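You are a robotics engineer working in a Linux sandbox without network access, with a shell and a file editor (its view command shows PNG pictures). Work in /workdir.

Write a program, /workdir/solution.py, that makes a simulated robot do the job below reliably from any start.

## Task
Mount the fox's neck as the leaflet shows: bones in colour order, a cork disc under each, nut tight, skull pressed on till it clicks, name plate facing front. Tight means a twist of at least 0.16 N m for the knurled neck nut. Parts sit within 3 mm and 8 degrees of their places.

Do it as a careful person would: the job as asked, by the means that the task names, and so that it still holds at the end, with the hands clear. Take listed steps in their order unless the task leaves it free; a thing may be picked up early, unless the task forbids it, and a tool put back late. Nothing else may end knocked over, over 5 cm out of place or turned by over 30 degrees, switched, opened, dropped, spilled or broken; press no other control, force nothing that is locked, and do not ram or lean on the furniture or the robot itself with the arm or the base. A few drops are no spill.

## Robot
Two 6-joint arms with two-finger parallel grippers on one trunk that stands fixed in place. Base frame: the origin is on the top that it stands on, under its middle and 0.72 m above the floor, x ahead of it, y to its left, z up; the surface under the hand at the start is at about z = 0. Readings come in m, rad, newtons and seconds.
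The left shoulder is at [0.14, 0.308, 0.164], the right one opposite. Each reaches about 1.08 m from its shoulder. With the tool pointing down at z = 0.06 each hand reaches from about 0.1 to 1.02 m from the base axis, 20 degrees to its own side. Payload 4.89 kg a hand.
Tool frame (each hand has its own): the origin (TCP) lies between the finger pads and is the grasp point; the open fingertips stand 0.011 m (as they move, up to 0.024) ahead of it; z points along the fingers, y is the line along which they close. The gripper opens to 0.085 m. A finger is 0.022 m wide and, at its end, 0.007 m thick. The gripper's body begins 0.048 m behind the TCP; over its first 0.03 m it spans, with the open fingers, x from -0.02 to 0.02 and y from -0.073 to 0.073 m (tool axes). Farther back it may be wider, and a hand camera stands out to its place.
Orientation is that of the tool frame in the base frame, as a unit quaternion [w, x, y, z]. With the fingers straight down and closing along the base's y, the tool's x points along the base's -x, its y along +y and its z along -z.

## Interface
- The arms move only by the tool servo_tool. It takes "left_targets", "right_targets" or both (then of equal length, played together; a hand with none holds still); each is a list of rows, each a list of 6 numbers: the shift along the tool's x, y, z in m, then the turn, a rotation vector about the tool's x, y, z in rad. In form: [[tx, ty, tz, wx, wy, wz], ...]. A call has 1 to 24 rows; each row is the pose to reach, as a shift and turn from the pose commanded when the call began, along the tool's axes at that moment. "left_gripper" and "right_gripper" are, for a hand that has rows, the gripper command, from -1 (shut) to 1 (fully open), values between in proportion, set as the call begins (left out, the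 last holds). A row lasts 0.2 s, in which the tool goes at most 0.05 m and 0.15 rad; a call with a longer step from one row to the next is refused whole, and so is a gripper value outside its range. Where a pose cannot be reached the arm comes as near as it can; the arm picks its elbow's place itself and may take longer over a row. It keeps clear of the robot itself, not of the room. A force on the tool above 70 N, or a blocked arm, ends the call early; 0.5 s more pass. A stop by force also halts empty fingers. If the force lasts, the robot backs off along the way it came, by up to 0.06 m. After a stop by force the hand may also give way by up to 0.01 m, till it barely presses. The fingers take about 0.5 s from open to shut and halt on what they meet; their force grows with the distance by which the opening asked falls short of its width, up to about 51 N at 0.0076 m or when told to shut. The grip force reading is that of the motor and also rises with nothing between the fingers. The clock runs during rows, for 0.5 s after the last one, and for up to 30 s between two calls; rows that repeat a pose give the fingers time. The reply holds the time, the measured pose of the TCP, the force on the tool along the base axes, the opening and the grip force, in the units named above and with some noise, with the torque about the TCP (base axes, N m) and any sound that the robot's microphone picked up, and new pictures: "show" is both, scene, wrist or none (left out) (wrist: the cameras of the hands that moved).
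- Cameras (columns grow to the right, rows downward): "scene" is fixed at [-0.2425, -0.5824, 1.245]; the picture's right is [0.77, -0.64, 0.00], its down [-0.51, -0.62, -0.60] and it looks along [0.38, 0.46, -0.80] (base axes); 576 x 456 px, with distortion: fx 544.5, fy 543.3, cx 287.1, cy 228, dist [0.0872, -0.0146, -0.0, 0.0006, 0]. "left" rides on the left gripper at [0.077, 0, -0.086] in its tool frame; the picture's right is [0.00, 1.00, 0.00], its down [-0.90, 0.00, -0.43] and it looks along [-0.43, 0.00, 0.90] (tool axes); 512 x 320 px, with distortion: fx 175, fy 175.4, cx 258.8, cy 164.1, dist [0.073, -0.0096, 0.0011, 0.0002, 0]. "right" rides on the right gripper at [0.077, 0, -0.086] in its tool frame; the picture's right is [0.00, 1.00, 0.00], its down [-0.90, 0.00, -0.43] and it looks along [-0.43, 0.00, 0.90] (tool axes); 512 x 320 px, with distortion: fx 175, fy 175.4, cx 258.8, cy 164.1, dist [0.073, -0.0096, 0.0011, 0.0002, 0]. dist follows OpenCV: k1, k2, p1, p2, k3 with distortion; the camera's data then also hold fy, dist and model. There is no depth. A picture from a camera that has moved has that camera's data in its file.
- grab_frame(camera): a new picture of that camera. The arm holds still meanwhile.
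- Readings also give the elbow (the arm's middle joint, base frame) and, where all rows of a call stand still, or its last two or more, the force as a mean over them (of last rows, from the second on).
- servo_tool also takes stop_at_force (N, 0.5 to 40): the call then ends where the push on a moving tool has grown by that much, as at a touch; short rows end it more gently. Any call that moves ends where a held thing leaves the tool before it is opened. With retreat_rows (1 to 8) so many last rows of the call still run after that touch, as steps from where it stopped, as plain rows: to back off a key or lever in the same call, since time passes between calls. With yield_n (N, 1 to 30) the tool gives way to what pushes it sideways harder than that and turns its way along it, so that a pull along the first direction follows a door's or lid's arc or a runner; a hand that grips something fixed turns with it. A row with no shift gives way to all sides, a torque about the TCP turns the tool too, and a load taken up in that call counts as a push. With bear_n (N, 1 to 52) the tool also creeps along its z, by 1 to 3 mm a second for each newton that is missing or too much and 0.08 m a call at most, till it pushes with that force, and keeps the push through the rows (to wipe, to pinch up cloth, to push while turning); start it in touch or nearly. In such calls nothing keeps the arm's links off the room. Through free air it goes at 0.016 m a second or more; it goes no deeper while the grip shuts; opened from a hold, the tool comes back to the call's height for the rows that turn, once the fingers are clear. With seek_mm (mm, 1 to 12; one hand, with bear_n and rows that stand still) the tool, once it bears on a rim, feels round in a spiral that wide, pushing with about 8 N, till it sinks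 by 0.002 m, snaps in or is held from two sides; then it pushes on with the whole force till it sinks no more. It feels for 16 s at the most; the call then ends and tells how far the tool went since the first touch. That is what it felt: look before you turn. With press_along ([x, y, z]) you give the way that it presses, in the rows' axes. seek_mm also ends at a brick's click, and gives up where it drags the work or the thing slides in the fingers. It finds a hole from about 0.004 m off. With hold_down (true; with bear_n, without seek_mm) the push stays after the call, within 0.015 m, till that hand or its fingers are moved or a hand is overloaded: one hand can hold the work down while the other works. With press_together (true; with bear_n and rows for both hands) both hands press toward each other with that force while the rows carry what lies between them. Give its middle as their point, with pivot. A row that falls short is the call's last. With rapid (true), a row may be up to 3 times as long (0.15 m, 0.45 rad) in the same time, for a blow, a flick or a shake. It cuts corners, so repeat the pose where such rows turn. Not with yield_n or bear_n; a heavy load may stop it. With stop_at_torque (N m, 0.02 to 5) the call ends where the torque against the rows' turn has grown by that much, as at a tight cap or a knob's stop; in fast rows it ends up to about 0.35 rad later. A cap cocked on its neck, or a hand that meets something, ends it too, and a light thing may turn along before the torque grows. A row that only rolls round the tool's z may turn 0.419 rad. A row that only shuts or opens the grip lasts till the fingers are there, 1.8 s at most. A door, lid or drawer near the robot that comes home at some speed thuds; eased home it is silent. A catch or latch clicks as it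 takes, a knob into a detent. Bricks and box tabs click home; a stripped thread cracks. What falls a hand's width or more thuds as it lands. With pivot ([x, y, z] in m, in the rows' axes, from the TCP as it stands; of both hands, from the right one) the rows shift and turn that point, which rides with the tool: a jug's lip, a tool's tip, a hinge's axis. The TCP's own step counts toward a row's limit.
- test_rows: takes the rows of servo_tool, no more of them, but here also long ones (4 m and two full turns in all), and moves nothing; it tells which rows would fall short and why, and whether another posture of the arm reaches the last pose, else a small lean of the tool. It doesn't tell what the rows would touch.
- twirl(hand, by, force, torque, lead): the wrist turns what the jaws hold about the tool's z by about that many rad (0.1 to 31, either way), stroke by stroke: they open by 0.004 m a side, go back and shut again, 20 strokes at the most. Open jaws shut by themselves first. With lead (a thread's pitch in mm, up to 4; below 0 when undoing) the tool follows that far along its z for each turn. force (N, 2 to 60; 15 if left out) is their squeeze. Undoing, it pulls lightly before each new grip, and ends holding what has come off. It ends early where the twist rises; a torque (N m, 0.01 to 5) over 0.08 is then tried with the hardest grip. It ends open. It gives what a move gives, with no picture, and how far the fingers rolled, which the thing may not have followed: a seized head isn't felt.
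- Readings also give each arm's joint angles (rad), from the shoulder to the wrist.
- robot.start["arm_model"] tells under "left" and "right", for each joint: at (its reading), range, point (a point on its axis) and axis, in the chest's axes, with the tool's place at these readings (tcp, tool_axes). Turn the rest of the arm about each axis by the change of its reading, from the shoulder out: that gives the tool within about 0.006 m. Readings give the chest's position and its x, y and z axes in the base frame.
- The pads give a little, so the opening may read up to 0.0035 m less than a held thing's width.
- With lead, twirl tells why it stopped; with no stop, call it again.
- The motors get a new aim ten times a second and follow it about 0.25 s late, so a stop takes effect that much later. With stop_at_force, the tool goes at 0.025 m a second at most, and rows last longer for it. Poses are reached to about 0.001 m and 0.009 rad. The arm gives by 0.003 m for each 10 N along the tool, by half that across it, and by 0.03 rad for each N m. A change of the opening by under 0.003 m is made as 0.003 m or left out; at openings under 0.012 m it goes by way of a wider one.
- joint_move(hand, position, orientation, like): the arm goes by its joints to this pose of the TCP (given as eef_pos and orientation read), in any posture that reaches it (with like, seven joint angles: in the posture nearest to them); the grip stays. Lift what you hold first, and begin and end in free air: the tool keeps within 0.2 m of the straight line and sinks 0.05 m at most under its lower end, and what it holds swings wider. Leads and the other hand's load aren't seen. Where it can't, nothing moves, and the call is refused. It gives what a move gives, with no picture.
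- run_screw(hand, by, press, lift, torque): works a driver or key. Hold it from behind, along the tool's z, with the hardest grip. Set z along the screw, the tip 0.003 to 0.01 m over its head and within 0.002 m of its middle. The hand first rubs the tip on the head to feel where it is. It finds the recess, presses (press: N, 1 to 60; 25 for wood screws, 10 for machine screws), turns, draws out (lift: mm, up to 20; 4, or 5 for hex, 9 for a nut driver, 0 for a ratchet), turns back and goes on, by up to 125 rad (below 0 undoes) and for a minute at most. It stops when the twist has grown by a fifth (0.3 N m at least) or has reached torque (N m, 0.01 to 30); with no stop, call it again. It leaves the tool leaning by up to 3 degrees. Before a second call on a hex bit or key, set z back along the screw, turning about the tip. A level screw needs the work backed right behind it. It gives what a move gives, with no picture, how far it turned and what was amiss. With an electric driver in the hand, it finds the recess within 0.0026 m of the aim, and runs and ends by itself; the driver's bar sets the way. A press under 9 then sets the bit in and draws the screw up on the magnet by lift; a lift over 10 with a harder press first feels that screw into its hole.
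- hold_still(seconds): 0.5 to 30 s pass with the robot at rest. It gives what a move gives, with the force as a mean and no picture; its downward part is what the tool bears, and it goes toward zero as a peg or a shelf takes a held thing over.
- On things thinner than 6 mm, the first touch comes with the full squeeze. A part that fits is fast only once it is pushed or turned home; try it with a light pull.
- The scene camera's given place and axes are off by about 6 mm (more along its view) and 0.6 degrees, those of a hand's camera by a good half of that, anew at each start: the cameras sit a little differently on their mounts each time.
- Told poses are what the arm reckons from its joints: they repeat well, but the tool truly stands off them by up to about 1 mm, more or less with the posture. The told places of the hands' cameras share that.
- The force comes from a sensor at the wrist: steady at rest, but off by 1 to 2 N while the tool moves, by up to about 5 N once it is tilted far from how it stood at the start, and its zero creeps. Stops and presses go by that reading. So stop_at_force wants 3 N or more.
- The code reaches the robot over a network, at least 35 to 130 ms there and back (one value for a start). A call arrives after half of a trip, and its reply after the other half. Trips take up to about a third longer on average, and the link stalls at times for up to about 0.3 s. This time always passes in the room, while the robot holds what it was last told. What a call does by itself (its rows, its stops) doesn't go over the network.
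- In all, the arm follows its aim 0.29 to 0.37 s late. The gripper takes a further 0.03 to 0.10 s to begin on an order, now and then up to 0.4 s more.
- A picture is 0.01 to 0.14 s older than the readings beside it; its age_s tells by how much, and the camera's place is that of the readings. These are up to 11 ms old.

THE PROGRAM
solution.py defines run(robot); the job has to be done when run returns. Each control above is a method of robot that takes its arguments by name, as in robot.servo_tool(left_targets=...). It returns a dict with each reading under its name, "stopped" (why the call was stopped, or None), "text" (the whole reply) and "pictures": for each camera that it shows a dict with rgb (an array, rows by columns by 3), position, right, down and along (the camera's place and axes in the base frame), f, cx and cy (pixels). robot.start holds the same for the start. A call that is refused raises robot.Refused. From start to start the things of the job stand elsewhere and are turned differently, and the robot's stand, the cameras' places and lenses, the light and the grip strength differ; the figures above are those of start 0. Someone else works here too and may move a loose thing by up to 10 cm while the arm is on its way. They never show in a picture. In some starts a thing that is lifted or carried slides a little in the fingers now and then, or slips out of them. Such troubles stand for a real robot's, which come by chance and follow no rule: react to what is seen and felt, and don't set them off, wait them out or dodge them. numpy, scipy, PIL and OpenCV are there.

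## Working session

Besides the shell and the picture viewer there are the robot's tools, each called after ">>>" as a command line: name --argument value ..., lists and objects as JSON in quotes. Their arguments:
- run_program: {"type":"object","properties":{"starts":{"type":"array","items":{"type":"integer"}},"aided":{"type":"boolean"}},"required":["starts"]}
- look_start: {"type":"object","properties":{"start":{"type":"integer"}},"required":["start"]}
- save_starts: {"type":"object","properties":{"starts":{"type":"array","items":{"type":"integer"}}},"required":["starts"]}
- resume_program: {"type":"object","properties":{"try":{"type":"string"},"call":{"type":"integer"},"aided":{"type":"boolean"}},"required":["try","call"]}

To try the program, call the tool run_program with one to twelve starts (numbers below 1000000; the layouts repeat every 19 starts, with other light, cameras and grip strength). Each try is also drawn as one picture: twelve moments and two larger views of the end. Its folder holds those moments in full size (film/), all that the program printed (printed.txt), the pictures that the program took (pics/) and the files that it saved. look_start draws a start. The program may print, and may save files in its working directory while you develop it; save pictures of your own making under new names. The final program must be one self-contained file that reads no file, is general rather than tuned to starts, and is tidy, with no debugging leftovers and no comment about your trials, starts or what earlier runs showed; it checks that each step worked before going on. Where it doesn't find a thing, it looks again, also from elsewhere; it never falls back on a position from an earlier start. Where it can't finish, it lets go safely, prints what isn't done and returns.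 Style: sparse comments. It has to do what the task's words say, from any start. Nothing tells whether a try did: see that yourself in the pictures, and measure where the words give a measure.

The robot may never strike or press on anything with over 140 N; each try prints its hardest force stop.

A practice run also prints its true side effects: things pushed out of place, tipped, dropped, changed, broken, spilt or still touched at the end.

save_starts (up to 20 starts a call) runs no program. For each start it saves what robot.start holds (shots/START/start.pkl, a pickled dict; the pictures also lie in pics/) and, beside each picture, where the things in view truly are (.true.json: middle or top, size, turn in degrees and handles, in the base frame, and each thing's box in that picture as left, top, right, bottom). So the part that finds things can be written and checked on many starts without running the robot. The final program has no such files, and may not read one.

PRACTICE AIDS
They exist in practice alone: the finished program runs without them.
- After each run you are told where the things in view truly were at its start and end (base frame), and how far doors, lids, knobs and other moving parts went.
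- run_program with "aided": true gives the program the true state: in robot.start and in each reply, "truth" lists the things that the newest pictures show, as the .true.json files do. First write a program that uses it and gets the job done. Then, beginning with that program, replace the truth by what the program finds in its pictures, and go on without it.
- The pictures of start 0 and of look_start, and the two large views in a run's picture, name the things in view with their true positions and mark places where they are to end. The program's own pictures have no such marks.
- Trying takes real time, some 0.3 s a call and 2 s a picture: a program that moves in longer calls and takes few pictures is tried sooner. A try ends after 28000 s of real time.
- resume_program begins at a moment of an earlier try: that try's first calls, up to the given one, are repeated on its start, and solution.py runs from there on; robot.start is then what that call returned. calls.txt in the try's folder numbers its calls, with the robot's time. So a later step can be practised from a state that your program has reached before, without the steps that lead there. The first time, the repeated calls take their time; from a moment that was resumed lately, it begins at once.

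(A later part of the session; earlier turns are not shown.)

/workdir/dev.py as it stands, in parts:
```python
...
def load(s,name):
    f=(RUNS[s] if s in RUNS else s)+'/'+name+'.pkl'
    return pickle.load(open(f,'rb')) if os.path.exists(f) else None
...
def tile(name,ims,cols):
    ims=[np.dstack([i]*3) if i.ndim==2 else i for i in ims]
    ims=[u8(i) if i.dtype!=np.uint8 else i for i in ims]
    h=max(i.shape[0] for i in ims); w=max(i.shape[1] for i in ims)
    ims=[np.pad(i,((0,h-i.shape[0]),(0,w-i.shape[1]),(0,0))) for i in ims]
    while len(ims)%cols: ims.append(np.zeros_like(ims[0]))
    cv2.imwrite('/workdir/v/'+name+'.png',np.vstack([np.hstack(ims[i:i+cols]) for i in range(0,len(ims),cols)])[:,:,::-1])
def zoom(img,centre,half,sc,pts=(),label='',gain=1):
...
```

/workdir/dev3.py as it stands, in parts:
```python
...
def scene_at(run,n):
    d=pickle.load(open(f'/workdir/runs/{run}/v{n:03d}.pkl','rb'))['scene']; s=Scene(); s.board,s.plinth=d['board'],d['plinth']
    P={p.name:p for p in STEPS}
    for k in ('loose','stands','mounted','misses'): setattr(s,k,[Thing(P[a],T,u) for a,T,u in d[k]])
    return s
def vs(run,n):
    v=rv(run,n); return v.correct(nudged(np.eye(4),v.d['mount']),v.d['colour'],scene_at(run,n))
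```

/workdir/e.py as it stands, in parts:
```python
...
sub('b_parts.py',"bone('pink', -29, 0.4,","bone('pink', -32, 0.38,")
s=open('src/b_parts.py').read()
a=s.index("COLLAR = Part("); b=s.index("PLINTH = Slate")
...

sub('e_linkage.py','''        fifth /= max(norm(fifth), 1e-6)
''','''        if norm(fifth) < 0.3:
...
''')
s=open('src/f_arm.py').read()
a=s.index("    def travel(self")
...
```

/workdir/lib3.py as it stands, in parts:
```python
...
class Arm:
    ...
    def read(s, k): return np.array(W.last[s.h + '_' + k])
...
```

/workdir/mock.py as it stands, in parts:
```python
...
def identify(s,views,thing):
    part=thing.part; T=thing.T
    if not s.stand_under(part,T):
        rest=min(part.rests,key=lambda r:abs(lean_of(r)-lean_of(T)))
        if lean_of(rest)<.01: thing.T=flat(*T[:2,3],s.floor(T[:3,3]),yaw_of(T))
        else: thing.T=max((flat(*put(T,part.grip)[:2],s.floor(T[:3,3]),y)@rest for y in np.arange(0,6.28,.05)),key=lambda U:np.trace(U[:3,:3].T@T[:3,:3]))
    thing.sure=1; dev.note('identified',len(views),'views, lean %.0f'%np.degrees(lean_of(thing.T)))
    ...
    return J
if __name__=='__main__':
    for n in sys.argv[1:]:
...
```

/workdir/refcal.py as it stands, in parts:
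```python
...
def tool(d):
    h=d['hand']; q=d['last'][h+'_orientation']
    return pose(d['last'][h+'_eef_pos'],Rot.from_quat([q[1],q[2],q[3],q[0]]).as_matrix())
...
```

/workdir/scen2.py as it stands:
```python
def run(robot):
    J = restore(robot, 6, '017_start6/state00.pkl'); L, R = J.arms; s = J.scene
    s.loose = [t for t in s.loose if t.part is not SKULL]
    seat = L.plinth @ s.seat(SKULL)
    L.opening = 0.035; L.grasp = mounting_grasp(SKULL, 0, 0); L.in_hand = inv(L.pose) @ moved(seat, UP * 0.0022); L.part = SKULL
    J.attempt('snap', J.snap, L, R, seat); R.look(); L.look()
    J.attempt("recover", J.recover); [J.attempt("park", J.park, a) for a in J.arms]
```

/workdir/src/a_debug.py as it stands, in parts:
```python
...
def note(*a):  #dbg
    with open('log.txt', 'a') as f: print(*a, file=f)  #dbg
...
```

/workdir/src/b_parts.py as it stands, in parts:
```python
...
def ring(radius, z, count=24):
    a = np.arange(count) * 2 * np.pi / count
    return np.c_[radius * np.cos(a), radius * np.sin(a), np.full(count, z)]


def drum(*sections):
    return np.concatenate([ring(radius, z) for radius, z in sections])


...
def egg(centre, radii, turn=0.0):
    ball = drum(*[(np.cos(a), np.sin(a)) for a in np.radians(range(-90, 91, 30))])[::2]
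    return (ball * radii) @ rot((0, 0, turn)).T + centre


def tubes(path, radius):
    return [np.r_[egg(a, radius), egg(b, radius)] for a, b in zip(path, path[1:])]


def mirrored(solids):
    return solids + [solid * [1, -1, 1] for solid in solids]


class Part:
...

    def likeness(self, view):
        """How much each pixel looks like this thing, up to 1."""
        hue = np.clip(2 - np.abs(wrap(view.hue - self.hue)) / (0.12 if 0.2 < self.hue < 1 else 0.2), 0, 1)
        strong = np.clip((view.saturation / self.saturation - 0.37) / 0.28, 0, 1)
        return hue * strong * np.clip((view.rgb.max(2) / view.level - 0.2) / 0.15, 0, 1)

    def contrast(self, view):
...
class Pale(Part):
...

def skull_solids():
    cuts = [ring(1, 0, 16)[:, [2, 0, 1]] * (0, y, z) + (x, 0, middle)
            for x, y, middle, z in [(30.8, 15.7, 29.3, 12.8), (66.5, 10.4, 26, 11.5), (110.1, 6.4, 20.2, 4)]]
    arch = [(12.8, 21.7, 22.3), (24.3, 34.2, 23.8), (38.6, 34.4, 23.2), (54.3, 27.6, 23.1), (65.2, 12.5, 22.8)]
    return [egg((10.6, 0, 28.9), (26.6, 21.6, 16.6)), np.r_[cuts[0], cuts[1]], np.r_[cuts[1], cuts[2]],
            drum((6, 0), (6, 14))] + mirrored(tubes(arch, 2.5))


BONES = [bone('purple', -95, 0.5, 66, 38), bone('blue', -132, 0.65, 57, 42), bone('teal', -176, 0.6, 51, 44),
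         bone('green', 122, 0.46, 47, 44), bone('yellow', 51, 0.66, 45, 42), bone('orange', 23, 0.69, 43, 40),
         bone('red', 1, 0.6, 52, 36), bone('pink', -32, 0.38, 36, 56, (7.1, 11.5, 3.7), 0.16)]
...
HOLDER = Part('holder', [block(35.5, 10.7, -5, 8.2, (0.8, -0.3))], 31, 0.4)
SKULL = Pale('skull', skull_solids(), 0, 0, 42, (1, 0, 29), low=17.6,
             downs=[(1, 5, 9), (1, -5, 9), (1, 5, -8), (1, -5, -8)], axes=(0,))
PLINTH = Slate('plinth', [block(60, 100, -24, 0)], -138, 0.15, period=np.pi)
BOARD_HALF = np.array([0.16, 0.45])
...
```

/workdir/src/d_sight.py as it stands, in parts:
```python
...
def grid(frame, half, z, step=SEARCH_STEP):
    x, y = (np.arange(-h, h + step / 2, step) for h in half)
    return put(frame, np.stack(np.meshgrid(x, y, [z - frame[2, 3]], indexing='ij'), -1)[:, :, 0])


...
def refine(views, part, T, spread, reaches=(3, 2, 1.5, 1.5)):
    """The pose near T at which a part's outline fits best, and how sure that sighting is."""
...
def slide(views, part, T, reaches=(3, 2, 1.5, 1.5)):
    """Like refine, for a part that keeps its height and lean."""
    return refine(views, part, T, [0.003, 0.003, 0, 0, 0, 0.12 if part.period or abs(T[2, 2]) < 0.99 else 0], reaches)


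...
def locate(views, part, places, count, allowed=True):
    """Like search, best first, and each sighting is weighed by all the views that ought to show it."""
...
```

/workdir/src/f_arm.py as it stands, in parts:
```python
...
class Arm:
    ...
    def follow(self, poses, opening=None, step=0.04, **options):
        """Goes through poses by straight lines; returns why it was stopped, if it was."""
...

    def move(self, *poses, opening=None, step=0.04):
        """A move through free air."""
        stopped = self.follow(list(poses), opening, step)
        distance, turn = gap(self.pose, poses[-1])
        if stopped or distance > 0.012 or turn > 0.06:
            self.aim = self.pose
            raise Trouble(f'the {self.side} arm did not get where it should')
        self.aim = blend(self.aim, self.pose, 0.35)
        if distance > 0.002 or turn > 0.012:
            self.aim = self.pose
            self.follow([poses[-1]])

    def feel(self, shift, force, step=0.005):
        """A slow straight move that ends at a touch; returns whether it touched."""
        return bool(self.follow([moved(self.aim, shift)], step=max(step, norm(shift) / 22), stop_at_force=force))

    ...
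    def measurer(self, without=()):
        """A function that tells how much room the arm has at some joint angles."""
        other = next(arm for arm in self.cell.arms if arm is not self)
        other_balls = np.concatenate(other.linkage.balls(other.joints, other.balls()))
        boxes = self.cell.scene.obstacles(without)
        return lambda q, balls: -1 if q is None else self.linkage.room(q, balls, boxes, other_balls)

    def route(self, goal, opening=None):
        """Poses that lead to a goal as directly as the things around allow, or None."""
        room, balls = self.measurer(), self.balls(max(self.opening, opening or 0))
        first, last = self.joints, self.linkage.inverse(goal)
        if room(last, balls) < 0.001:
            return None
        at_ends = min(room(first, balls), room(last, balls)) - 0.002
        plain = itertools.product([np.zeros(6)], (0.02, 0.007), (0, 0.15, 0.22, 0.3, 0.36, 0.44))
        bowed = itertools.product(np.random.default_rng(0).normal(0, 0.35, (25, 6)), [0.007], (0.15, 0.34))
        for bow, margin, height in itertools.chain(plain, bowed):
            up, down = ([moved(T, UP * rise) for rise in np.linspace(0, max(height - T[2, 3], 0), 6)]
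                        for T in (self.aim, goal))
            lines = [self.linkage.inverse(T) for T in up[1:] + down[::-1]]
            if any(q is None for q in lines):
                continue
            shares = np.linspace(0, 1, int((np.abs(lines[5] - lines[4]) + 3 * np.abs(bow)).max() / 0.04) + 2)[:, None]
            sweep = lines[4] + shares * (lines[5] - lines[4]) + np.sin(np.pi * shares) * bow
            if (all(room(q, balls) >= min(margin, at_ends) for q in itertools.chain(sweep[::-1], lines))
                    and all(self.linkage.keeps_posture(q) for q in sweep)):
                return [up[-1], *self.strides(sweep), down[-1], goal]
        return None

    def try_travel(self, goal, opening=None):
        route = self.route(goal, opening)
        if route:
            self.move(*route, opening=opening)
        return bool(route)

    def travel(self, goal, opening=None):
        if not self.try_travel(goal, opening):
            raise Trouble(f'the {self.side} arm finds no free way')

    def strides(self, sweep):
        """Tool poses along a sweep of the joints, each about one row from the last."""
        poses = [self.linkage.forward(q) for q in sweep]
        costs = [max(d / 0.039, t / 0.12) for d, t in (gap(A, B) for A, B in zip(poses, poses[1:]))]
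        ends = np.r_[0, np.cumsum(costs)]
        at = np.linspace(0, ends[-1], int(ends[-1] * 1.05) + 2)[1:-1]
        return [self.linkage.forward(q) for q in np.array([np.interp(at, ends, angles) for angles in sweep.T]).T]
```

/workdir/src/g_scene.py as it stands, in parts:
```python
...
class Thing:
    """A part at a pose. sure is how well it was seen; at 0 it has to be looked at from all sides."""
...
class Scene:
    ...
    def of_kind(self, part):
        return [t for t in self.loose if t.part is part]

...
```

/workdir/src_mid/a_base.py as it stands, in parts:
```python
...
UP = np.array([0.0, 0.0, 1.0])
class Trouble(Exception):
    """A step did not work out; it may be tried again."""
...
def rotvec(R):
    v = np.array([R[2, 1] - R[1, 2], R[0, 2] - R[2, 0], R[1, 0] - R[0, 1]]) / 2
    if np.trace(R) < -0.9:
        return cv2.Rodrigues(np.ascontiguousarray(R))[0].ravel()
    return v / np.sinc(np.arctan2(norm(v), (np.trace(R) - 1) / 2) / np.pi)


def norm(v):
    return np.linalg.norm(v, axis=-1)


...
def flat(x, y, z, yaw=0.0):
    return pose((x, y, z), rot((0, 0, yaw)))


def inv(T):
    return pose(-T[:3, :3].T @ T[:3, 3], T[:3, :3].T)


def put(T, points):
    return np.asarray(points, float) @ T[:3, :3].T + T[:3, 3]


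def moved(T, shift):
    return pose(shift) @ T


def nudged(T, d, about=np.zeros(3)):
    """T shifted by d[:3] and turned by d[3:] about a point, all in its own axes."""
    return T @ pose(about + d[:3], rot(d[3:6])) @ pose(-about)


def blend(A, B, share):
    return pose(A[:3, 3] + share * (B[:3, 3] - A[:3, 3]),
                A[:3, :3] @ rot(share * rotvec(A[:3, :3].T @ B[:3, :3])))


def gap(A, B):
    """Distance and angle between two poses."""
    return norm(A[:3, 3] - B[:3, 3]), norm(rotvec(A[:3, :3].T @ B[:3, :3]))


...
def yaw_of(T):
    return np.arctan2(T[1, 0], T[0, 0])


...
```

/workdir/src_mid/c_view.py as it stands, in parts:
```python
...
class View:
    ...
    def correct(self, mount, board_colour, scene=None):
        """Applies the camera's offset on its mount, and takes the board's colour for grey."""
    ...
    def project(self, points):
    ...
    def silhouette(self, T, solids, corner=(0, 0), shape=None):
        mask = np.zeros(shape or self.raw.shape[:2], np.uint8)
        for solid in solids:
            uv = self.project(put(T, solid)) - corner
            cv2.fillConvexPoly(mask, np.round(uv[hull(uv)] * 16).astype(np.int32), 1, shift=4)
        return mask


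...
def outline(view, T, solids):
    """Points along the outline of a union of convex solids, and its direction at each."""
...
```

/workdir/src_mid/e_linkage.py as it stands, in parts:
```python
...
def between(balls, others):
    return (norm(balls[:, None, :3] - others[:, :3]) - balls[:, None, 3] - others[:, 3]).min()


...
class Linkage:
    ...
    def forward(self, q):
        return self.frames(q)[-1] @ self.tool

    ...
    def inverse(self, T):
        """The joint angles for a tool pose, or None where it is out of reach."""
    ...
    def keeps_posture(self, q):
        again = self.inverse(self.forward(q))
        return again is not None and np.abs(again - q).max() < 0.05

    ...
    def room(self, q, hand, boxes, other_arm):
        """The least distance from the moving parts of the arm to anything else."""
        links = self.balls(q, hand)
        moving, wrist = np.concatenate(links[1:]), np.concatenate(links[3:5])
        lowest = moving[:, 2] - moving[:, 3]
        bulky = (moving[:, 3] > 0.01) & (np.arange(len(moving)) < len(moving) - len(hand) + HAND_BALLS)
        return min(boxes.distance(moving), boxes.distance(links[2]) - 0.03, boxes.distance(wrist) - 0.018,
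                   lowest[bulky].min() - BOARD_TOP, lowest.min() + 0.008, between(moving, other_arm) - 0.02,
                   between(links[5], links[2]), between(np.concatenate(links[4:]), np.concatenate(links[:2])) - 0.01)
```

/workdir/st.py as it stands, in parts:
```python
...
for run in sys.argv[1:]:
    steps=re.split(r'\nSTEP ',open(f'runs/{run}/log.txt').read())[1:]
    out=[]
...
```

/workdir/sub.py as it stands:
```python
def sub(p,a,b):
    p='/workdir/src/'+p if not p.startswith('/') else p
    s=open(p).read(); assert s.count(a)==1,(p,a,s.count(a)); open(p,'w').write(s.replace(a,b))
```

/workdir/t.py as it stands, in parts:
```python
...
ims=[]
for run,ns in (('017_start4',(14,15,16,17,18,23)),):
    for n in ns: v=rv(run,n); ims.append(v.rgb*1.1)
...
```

View /workdir/v/c.png

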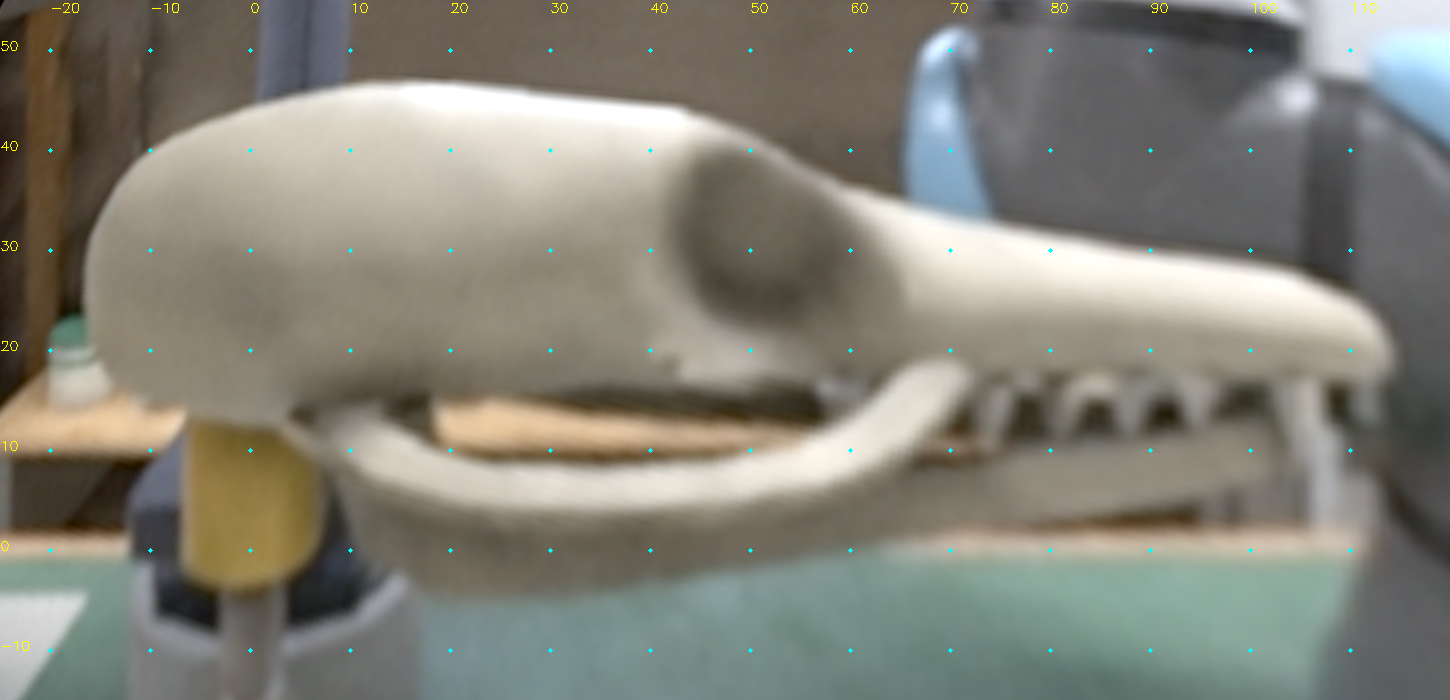

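```bash
cd /workdir && cp -r src src_024 && python3 - <<'E'
from sub import sub
s=open('src/b_parts.py').read()
a=s.index('def skull_solids'); b=s.index('BONES = [')
s=s[:a]+'''def skull_solids():
    cuts = [ring(1, 0, 16)[:, [2, 0, 1]] * (0, y, z) + (x, 0, middle) for x, y, middle, z
            in [(22, 18.5, 30, 15.5), (43, 13.5, 30.5, 13), (62, 10.8, 26, 9.5), (103, 7, 22, 5.3), (111.5, 5, 20, 3)]]
    arch = [(12.8, 21.7, 22.3), (24.3, 34.2, 23.8), (38.6, 34.4, 23.2), (54.3, 27.6, 23.1), (65.2, 12.5, 22.8)]
    jaw = [(13, 16.5, 17), (23, 14.5, 9), (68, 7, 9.5), (101, 3, 13)]
    return ([egg((10.6, 0, 28.9), (26.6, 21.6, 16.6)), np.concatenate(cuts[:3]), np.concatenate(cuts[2:]),
             drum((6, 0), (6, 14))] + mirrored(tubes(arch, 2.5) + tubes(jaw, 3.7)))


'''+s[b:]
open('src/b_parts.py','w').write(s)
E
cat > t8.py <<'E'
from dev3 import *
import re
def views_before(run,key,k):
    L=open(f'runs/{run}/log.txt').read().split('\n'); out=[]
    for i,l in enumerate(L):
        if l.startswith(key): out.append([int(x[-3:]) for x in L[:i] if x.startswith('   view')][-k:])
    return out
if __name__=='__main__':
  ims=[]
  for run in ('017_start4','017_start6','017_start8','017_start11'):
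    ns=views_before(run,'take skull',3)[0]; V=[vs(run,n) for n in ns]; T0=flat(.43,.14,.012,np.pi/2)
    T,sc=refine(V,SKULL,T0,[0.003, 0.003, 0.002, 0.1, 0.1, 0.1], (6, 4, 3, 2, 1.5))
    print(run,T[:3,3]*1e3,np.degrees(rotvec(T0[:3,:3].T@T[:3,:3])),'%.2f'%sc)
    v=V[1]; m=cv2.erode(v.silhouette(T,SKULL.solids[:3])&v.free,np.ones((3,3)))>0
    print('   sat',np.percentile(v.saturation[m],[5,25,50,75,95]),'hue',np.degrees(np.percentile(v.hue[m],[5,25,50,75,95])),'bright',np.percentile(v.rgb.min(2)[m]/v.level,[5,25,50,75,95]))
    ims+=[v.rgb,np.clip(.5+3*v.warmth/(v.rgb.max(2)+.02),0,1)]
    n=views_before(run,'in hand skull',1)
    if n:
        v=vs(run,n[0][0]); P=v.tool@v.d['in_hand']; T,sc=refine([v],SKULL,P,[0.003, 0.0007, 0.002, 0.02, 0.05, 0.04],(6, 4, 2.5, 1.5, 1.5)); D=inv(P)@T
        print('   in hand',(put(D,SKULL.grip)-SKULL.grip)*1e3,np.degrees(rotvec(D[:3,:3])),'%.2f'%sc)
  for n in (14,16): v=vs('017_start8',n); ims+=[v.rgb,np.clip(.5+3*v.warmth/(v.rgb.max(2)+.02),0,1)]
  tile('c',[cv2.resize(i,None,fx=.75,fy=.75,interpolation=cv2.INTER_AREA) for i in ims],4)
E
python3 t8.py && echo ok
```

```text
017_start4 [429.59 139.59  12.09] [0.15 0.62 0.39] 0.72
   sat [0.01 0.03 0.07 0.1  0.13] hue [-155.96   35.03   43.81   50.54  101.96] bright [0.54 1.03 1.31 1.54 1.66]
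   in hand [-0.05  0.   -0.08] [-0.16 -0.71  0.01] 0.50
017_start6 [429.31 140.02  11.15] [0.28 0.09 0.29] 0.79
   sat [0.01 0.02 0.05 0.09 0.13] hue [ 31.32  41.63  46.52  52.94 100.22] bright [0.58 1.09 1.37 1.56 1.66]
   in hand [0.31 0.17 0.27] [ 0.2  -0.06 -0.75] 0.51
017_start8 [429.79 140.55  10.95] [ 0.3  -0.38  0.28] 0.76
   sat [0.01 0.03 0.06 0.09 0.12] hue [-154.07   28.51   42.41   52.56   97.35] bright [0.56 1.02 1.3  1.6  1.72]
017_start11 [430.37 140.08  11.29] [-0.18  0.01  0.5 ] 0.74
   sat [0.01 0.03 0.06 0.09 0.19] hue [31.16 41.22 48.99 58.18 86.59] bright [0.5  1.07 1.39 1.57 1.67]
   in hand [0.09 0.05 1.2 ] [0.02 1.48 0.22] 0.52
ok
```

View /workdir/v/c.png

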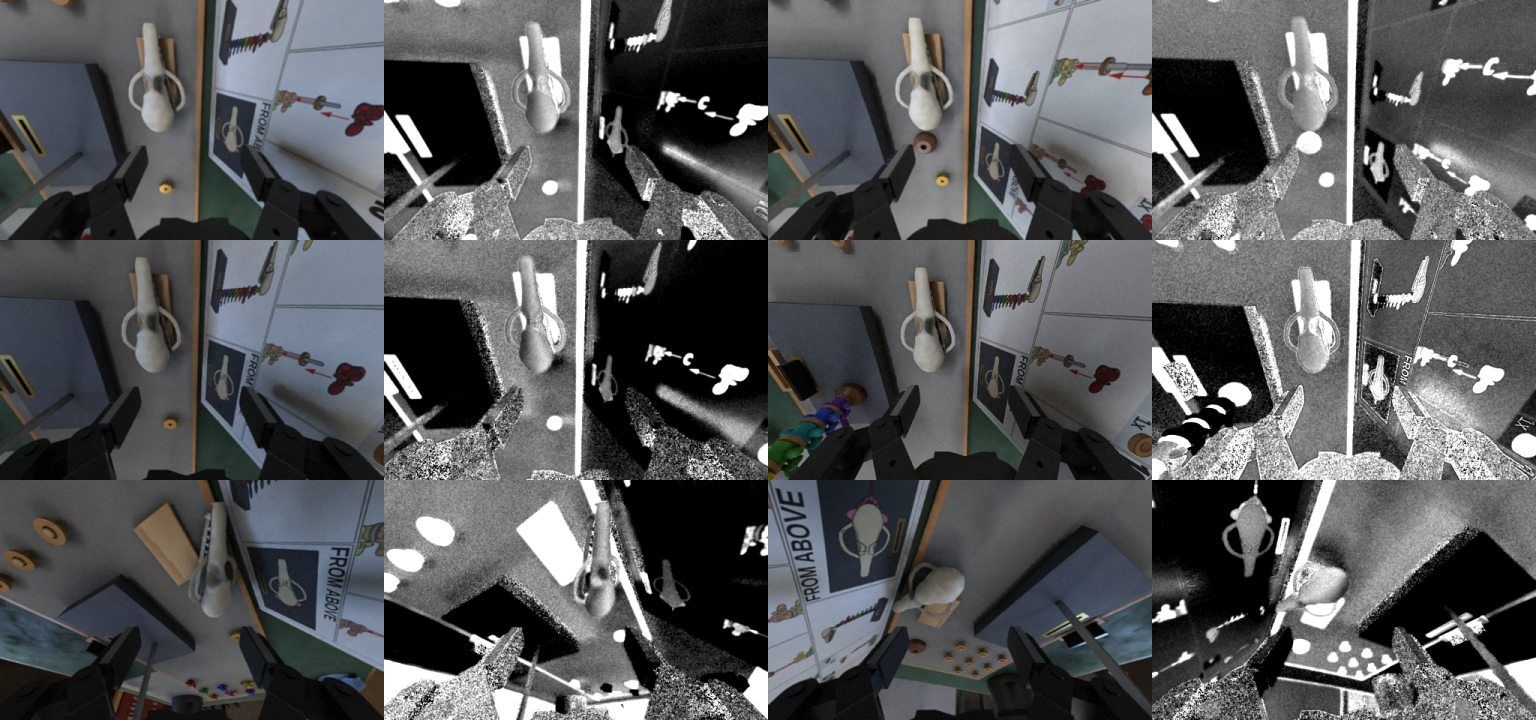

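```bash
cd /workdir && cat > t9.py <<'E'
from t8 import *
ims=[]
for run in ('017_start4','017_start6','017_start7','017_start11'):
    ev=views_before(run,'identify skull',3); print(run,ev[:6])
    for ns in ev[:3] if run!='017_start6' else ev[2:5]:
        v=vs(run,ns[1]); ims.append(zoom(v.rgb,(256,160),(256,160),.75,label=f'{run} {ns}'))
tile('c',ims,4)
E
python3 t9.py; grep -h 'leads' runs/017_start{4,6,7,11}/log.txt | awk '!s[substr($0,1,30)]++' | cut -c1-170 | head -5
```

```text
017_start4 [[23, 24, 25], [26, 27, 28], [29, 30, 31], [36, 37, 38], [39, 40, 41], [42, 43, 44]]
017_start6 [[14, 15, 16], [20, 21, 22], [41, 42, 43], [44, 45, 46], [47, 48, 49], [54, 55, 56]]
017_start7 [[102, 103, 104], [105, 106, 107], [108, 109, 110]]
017_start11 [[116, 117, 118], [119, 120, 121], [122, 123, 124], [129, 130, 131], [132, 133, 134], [135, 136, 137]]
leads [(0.45, array([643.4, 619.7,  43.9])), (0.41, array([ 240.1, -470.7,   52.9])), (0.37, array([611.7, 140.2,  43.9])), (0.35, array([207.7, 380.8,   9. ])), (0.35, a
leads [(0.4, array([511.5, 185.8,  -0. ])), (0.38, array([723.3,  33.7,  43.9])), (0.38, array([658.2,  55.5,  -0. ])), (0.34, array([ 218. , -445.6,    9. ])), (0.34, ar
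leads [(0.4, array([530.2, 183.6,  43.9])), (0.37, array([562.2, 491.8,  -0. ])), (0.37, array([695.3, 648.2,  43.9])), (0.36, array([177.6,  13.6,  -0. ])), (0.35, array
leads [(0.35, array([ 217.3, -445.4,    9. ])), (0.32, array([ 219.2, -453.7,   -0. ])), (0.32, array([569.9, 142.9,  -0. ])), (0.3, array([567.2, 246.2,  -0. ])), (0.29,
leads [(0.39, array([177.6,  11.5,  -0. ])), (0.39, array([207.3, 380.3,   9. ])), (0.36, array([136.4, 138.2,  52.9])), (0.35, array([182.7,  17.9,   9. ])), (0.35, arra
```

View /workdir/v/c.png

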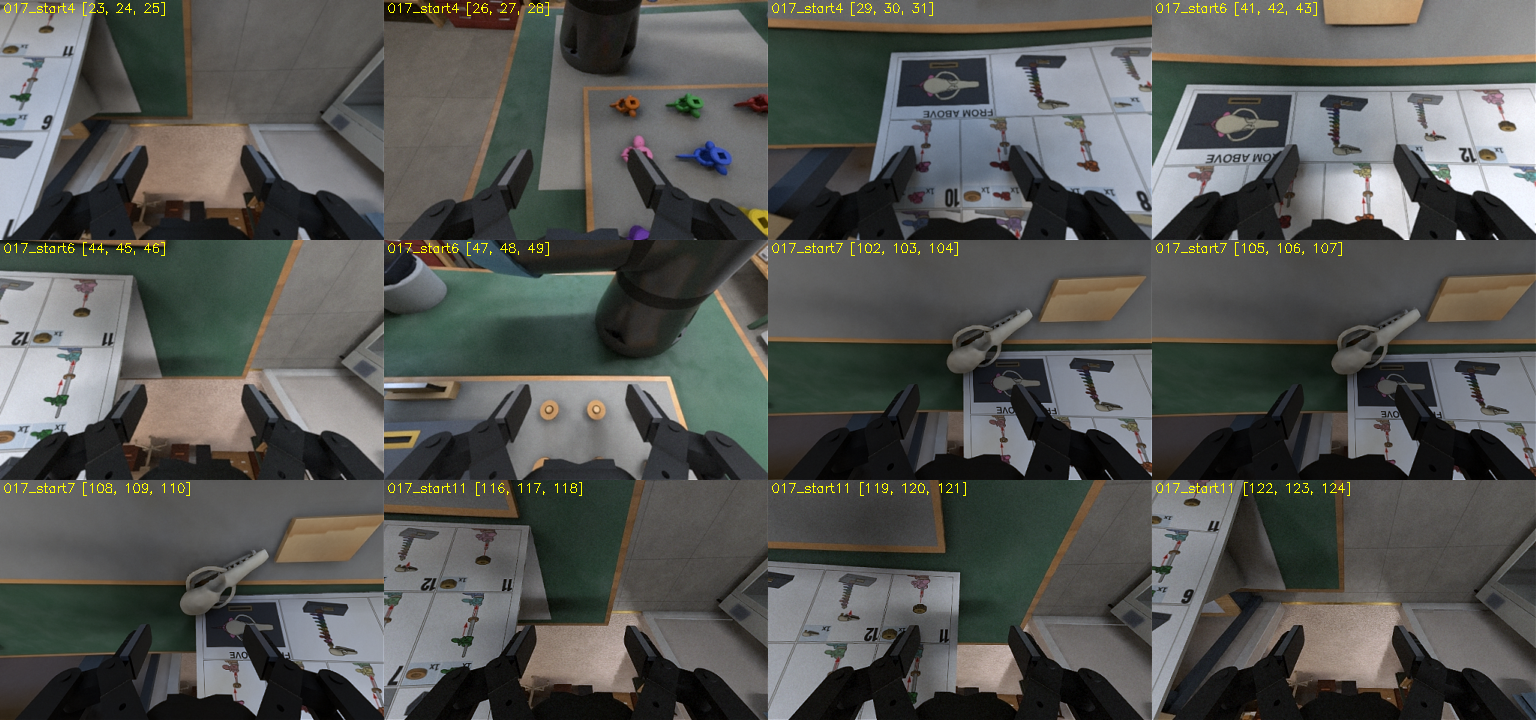

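```bash
cd /workdir && python3 - <<'E'
from sub import sub
sub('b_parts.py','''    def likeness(self, view):
        return np.clip(np.log(self.contrast(view) / view.level + 0.01) / 0.55, -0.6, 1.5)

    def contrast(self, view):
        return view.rgb.min(2)
''','''    """Lighter than the board where it is lit, and a little warmer."""

    def likeness(self, view):
        light = np.clip(np.log(view.rgb.min(2) / view.level + 0.01) / 0.55, -0.4, 1)
        warm = np.interp(view.saturation * np.cos(view.hue - self.hue), (-0.06, 0.08, 0.2, 0.3), (-0.5, 0.6, 0.6, -0.4))
        return np.clip(0.7 * light + warm, -0.4, 1.2)

    def contrast(self, view):
        return view.rgb.min(2)
''')
sub('b_parts.py','''SKULL = Pale('skull', skull_solids(), 0, 0, 42, (1, 0, 29), low=17.6,
             downs=[(1, 5, 9), (1, -5, 9), (1, 5, -8), (1, -5, -8)], axes=(0,))''','''SKULL = Pale('skull', skull_solids(), 45, 0.08, 42, (1, 0, 29), low=17.6, axes=(0,),
             downs=[(x, side * y, z) for x, y, z in [(1, 8, -5), (1, 5, 9), (2, 9, 2), (1, 5, -8)] for side in (1, -1)])''')
E
cat > t10.py <<'E'
from t8 import *
import dev,time,sys
dev.note=lambda *a:print('   ',*[str(x)[:330] for x in a])
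ims=[]
for run,ns,spot in [('017_start8',(14,15,16),(.43,.15,.03)),('017_start7',(102,103,104),(.5,.04,.03)),('017_start6',(14,15,16),(.43,.15,.03))]:
    s=scene_at(run,ns[0]); V=[vs(run,n) for n in ns]; th=s.of_kind(SKULL); th=th[0] if th else Thing(SKULL,flat(*spot),0); s.find_missing=lambda *a:0
    t=time.time(); s.identify(V,th); print(run,th.middle*1e3,'%.0f s'%(time.time()-t))
    for v in V:
        f=s.of_kind(SKULL)
        ims.append(zoom(v.rgb,v.project((f[0] if f else th).middle),(100,80),1.9,[v.project(put(t.T,outline(v,t.T,SKULL.solids)[0])) for t in f],run,1.4))
    ims.append(zoom(np.clip(.3+.6*SKULL.likeness(V[1]),0,1).astype(np.float32),V[1].project(th.middle),(100,80),1.9))
tile('c',ims,4)
E
python3 t10.py
```

```text
    identify skull [(0.22, 102), (0.25, 150), (0.26, 58), (0.17, 102), (0.25, 0), (0.23, 32), (0.21, 0), (0.21, 32), (0.1, 110), (0.25, 140), (0.43, 31), (0.09, 98), (0.2, 8), (0.19, 19), (0.17, 1), (0.24, 41)]
    found skull [429.01 125.36  15.47] yaw 62 lean 32 sure 0.43
017_start8 [418.77 142.69  38.02] 15 s
    identify skull [(0.36, 0), (0.32, 0), (0.29, 102), (0.31, 150), (0.3, 32), (0.3, 58), (0.3, 102), (0.25, 32), (0.49, 0), (0.49, 0), (0.27, 145), (0.5, 0), (0.3, 21), (0.19, 103), (0.28, 16)]
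    found skull [507.92  56.46   3.91] yaw 130 lean 0 sure 0.50
017_start7 [498.42  66.63  37.9 ] 27 s
    identify skull [(0.58, 0), (0.46, 0), (0.29, 150), (0.25, 32), (0.3, 102), (0.28, 150), (0.31, 58), (0.12, 150), (0.55, 1), (0.55, 1), (0.33, 175), (0.18, 15), (0.24, 123), (0.24, 160)]
    found skull [432.68 138.28  12.  ] yaw 93 lean 0 sure 0.58
017_start6 [429.17 150.73  38.07] 18 s
```

View /workdir/v/c.png

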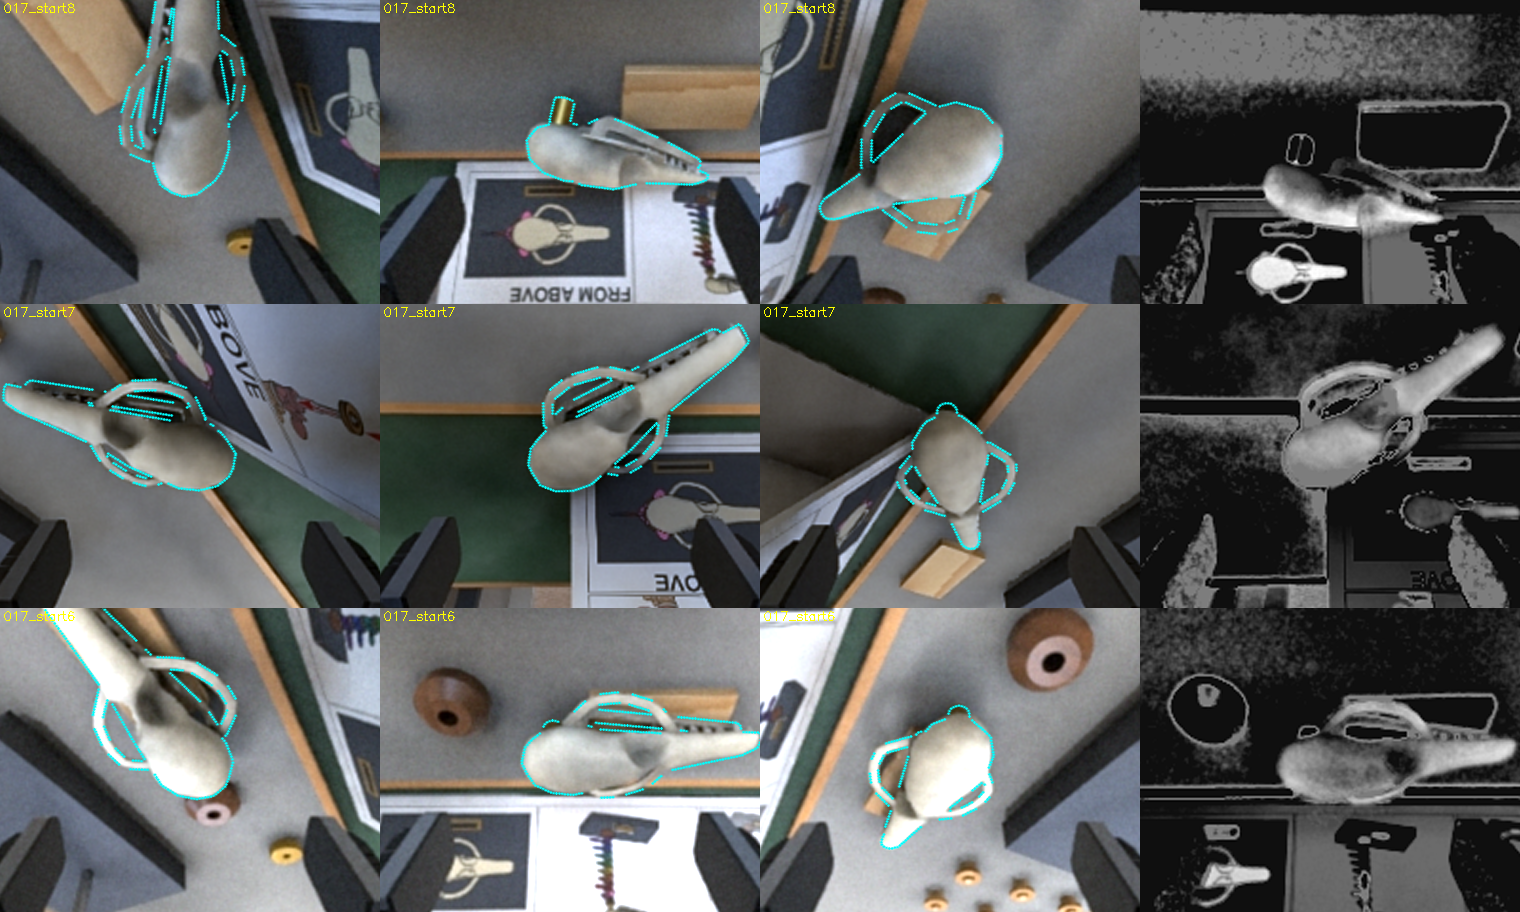

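```bash
cd /workdir && python3 - <<'E'
from sub import sub
sub('b_parts.py','''(-0.06, 0.08, 0.2, 0.3), (-0.5, 0.6, 0.6, -0.4))
        return np.clip(0.7 * light + warm, -0.4, 1.2)''','''(-0.06, 0.08, 0.2, 0.3), (-0.6, 0.8, 0.8, -0.5))
        return np.clip(light + warm, -0.5, 1.6)''')
sub('b_parts.py','''[(1, 8, -5), (1, 5, 9), (2, 9, 2), (1, 5, -8)] for side''','''[(1, 5, -8), (1, 5, 9), (2, 9, 1)] for side''')
E
cat > t11.py <<'E'
from t8 import *
import dev,time,sys
def survey(run):
    s=scene_at(run,11); V=[]
    cal={rv(run,n).d['hand']:rv(run,n).d for n in (7,10)}
    for n in range(1,5):
        v=rv(run,n); d=cal[v.d['hand']]; V.append(v.correct(nudged(np.eye(4),d['mount']),d['colour'],s))
    return s,V
if __name__=='__main__':
  for k in range(12):
    run=f'017_start{k}'; s,V=survey(run)
    f=locate(V,SKULL,grid(s.board,BOARD_HALF,.012),16)
    print(run,[round(float(x[0]),2) for x in f[:3]],f[0][1][:3,3]*1e3,'%.1f'%np.degrees(yaw_of(f[0][1])),flush=True)
  for run in ('017_start4','017_start6','017_start7','017_start8','017_start11'):
    ns=views_before(run,'take skull',3)[0]; V=[vs(run,n) for n in ns]; T0=flat(.43,.14,.012,np.pi/2)
    if run!='017_start7':
        T,sc=refine(V,SKULL,T0,[0.003, 0.003, 0.002, 0.1, 0.1, 0.1], (6, 4, 3, 2, 1.5)); print(run,'close %.2f'%sc, 'single %.2f'%slide(V[:1],SKULL,T0,(5,3,2,1.5))[1])
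    n=views_before(run,'in hand skull',1)
    if n:
        v=vs(run,n[0][0]); P=v.tool@v.d['in_hand']; T,sc=refine([v],SKULL,P,[0.003, 0.0007, 0.002, 0.02, 0.05, 0.04],(6, 4, 2.5, 1.5, 1.5)); D=inv(P)@T
        print('   in hand',(put(D,SKULL.grip)-SKULL.grip)*1e3,np.degrees(rotvec(D[:3,:3])),'%.2f'%sc)
E
python3 t11.py; python3 t10.py | cut -c1-250
```

```text
017_start0 [0.93, 0.29, 0.27] [428.2  140.27  12.  ] 89.2
017_start1 [0.95, 0.36, 0.36] [427.56 138.57  12.  ] 89.2
017_start2 [0.83, 0.31, 0.31] [428.03 138.86  12.  ] 89.4
017_start3 [0.69, 0.3, 0.27] [429.1  139.03  12.  ] 89.1
017_start4 [0.84, 0.38, 0.37] [429.18 138.99  12.  ] 91.5
017_start5 [0.9, 0.35, 0.26] [429.45 140.63  12.  ] 92.0
017_start6 [0.94, 0.28, 0.25] [428.83 138.6   12.  ] 91.2
017_start7 [0.92, 0.37, 0.36] [406.4  129.02  12.  ] 81.1
017_start8 [0.85, 0.39, 0.34] [428.39 138.9   12.  ] 89.1
017_start9 [0.89, 0.34, 0.33] [429.09 138.21  12.  ] 89.4
017_start10 [0.81, 0.3, 0.26] [426.46 138.6   12.  ] 88.9
017_start11 [0.92, 0.38, 0.31] [428.03 140.45  12.  ] 88.8
017_start4 close 0.77 single 0.84
   in hand [-0.05  0.   -0.08] [-0.16 -0.71  0.01] 0.60
017_start6 close 0.88 single 0.93
   in hand [0.31 0.17 0.27] [ 0.2  -0.06 -0.75] 0.67
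   in hand [ 0.68  0.07 -0.11] [ 0.11 -0.67 -0.1 ] 0.60
017_start8 close 0.79 single 0.83
017_start11 close 0.87 single 0.94
   in hand [0.09 0.05 1.2 ] [0.02 1.48 0.22] 0.71
    identify skull [(0.32, 0), (0.29, 150), (0.22, 96), (0.28, 0), (0.27, 32), (0.24, 32), (0.24, 0), (0.28, 150), (0.51, 31), (0.31, 140), (0.14, 101), (0.24, 8), (0.23, 19), (0.28, 41), (0.21, 1), (0.24, 152)]
    found skull [429.09 125.26  15.3 ] yaw 62 lean 32 sure 0.51
017_start8 [418.77 142.69  38.02] 14 s
    identify skull [(0.41, 0), (0.37, 0), (0.34, 150), (0.36, 150), (0.36, 32), (0.33, 96), (0.34, 96), (0.29, 32), (0.58, 0), (0.58, 0), (0.29, 149), (0.32, 145), (0.58, 0), (0.24, 103), (0.32, 16)]
    found skull [507.92  56.46   3.91] yaw 130 lean 0 sure 0.58
017_start7 [498.42  66.63  37.9 ] 23 s
    identify skull [(0.68, 0), (0.53, 0), (0.34, 150), (0.28, 32), (0.33, 150), (0.32, 96), (0.13, 150), (0.28, 32), (0.64, 1), (0.64, 1), (0.39, 175), (0.21, 15), (0.27, 161), (0.29, 118), (0.64, 0)]
    found skull [432.69 138.28  12.  ] yaw 93 lean 0 sure 0.68
017_start6 [429.17 150.73  38.07] 15 s
```

```bash
cd /workdir && python3 - <<'E'
from sub import sub
# room
sub('e_linkage.py','''                   between(links[5], links[2]), between(np.concatenate(links[4:]), np.concatenate(links[:2])) - 0.01)
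''','''                   between(links[5], links[2]), between(np.concatenate(links[3:]), np.concatenate(links[:2])) - 0.027)


def sweep(a, b):
    return np.linspace(a, b, int(np.abs(b - a).max() / 0.03) + 2)


def detour(first, last, free):
    """The corners of a free way between two sets of joint angles, from a tree grown at each end; or None."""
    def grow(tree, goal):
        branch = min(tree, key=lambda corners: norm(corners[-1] - goal))
        tree.append(branch + list(itertools.takewhile(free, sweep(branch[-1], goal)[1:]))[-1:])
        return tree[-1]

    chance, trees = np.random.default_rng(0), ([[first]], [[last]])
    for side in (0, 1) * 120:
        here = grow(trees[side], trees[side][chance.integers(len(trees[side]))][-1] + chance.normal(0, 0.3, 6))
        there = grow(trees[1 - side], here[-1])
        if np.allclose(here[-1], there[-1]):
            ahead, corners = (there + here[::-1] if side else here + there[::-1])[1:], [first]
            while ahead:
                k = next(k for k in reversed(range(len(ahead))) if not k or all(map(free, sweep(corners[-1], ahead[k]))))
                corners, ahead = corners + [ahead[k]], ahead[k + 1:]
            return corners
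    return None
''')
s=open('src/f_arm.py').read()
a=s.index('    def route(self'); 
s=s[:a]+'''    def route(self, goal, opening=None):
        """Poses that lead to a goal as directly as the things around allow, or None."""
        room, balls = self.measurer(), self.balls(max(self.opening, opening or 0))
        first, last = self.joints, self.linkage.inverse(goal)
        at_first, at_last = room(first, balls), room(last, balls)
        if at_last < 0.001:
            return None

        def free(q, margin=0.007):
            least = min(margin, max(min(at_first, at_last) - 0.002, 0), at_first - 0.002 + 0.03 * norm(q - first))
            return room(q, balls) >= least and self.linkage.keeps_posture(q)

        def upright(T, height, margin=0.007):
            """Joint angles at the top of a free upright line over a pose, or None."""
            line = [self.linkage.inverse(moved(T, UP * rise)) for rise in np.linspace(0, max(height - T[2, 3], 0), 6)]
            return line[-1] if all(q is not None and free(q, margin) for q in line[1:]) else None

        clear = self.aim[2, 3] + 0.03 * (at_first < 0)
        for margin, height in itertools.product((0.02, 0.007), (0, 0.15, 0.22, 0.3, 0.36, 0.44)):
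            corners = upright(self.aim, max(height, clear), margin), upright(goal, height, margin)
            if all(q is not None for q in corners) and all(free(q, margin) for q in sweep(*corners[::-1])):
                return self.strides(corners) + [goal]
        top = upright(self.aim, clear)
        corners = detour(first if top is None else top, last, free)
        note('detour', corners and len(corners), goal[:3, 3] * 1e3)  #dbg
        return corners and self.strides(corners) + [goal]

    def strides(self, corners):
        """Tool poses along straight sweeps of the joints, each about one row from the last."""
        route = []
        for a, b in zip(corners, corners[1:]):
            poses = [self.linkage.forward(q) for q in sweep(a, b)]
            ends = np.cumsum([0] + [max(d / 0.039, t / 0.12) for d, t in map(gap, poses, poses[1:])])
            shares = np.interp(np.linspace(0, ends[-1], int(ends[-1] * 1.05) + 2), ends, np.linspace(0, 1, len(ends)))
            route += [self.linkage.forward(a + share * (b - a)) for share in shares]
        return route

    def try_travel(self, goal, opening=None):
        route = self.route(goal, opening)
        return bool(route) and self.try_move(route, opening)

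    def travel(self, goal, opening=None):
        if not self.try_travel(goal, opening):
            raise Trouble(f'the {self.side} arm finds no free way')
'''
a=s.index('    def move(self'); b=s.index('    def feel(self')
s=s[:a]+'''    def try_move(self, poses, opening=None, step=0.04):
        """A move through free air; returns whether the arm got there."""
        if self.follow(poses, opening, step):
            raise Trouble(f'the {self.side} arm met something')
        distance, turn = gap(self.pose, poses[-1])
        arrived = distance < 0.012 and turn < 0.06
        close = distance < 0.002 and turn < 0.012
        self.aim = blend(self.aim, self.pose, 0.35) if close else self.pose
        if arrived and not close:
            self.follow(poses[-1:])
        if not arrived: note('SHORT', distance * 1e3, turn, self.joints)  #dbg
        return arrived

    def move(self, *poses, opening=None, step=0.04):
        if not self.try_move(list(poses), opening, step):
            raise Trouble(f'the {self.side} arm did not get where it should')

'''+s[b:]
open('src/f_arm.py','w').write(s)
E
python3 - <<'E'
from dev import *
class C: pass
import glob
for n in (0,3,7):
  for side in ('left','right'):
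    c=C(); c.reply=pickle.load(open(f'shots/{n}/start.pkl','rb')); a=Arm(c,side)
    print(n,side,np.array(gap(a.linkage.forward(a.joints),a.pose))*1e3)
E
```

```text
0 left [0.5  0.99]
0 right [0.13 1.1 ]
3 left [0.39 0.37]
3 right [0.74 2.14]
7 left [0.67 2.12]
7 right [0.69 2.05]
```

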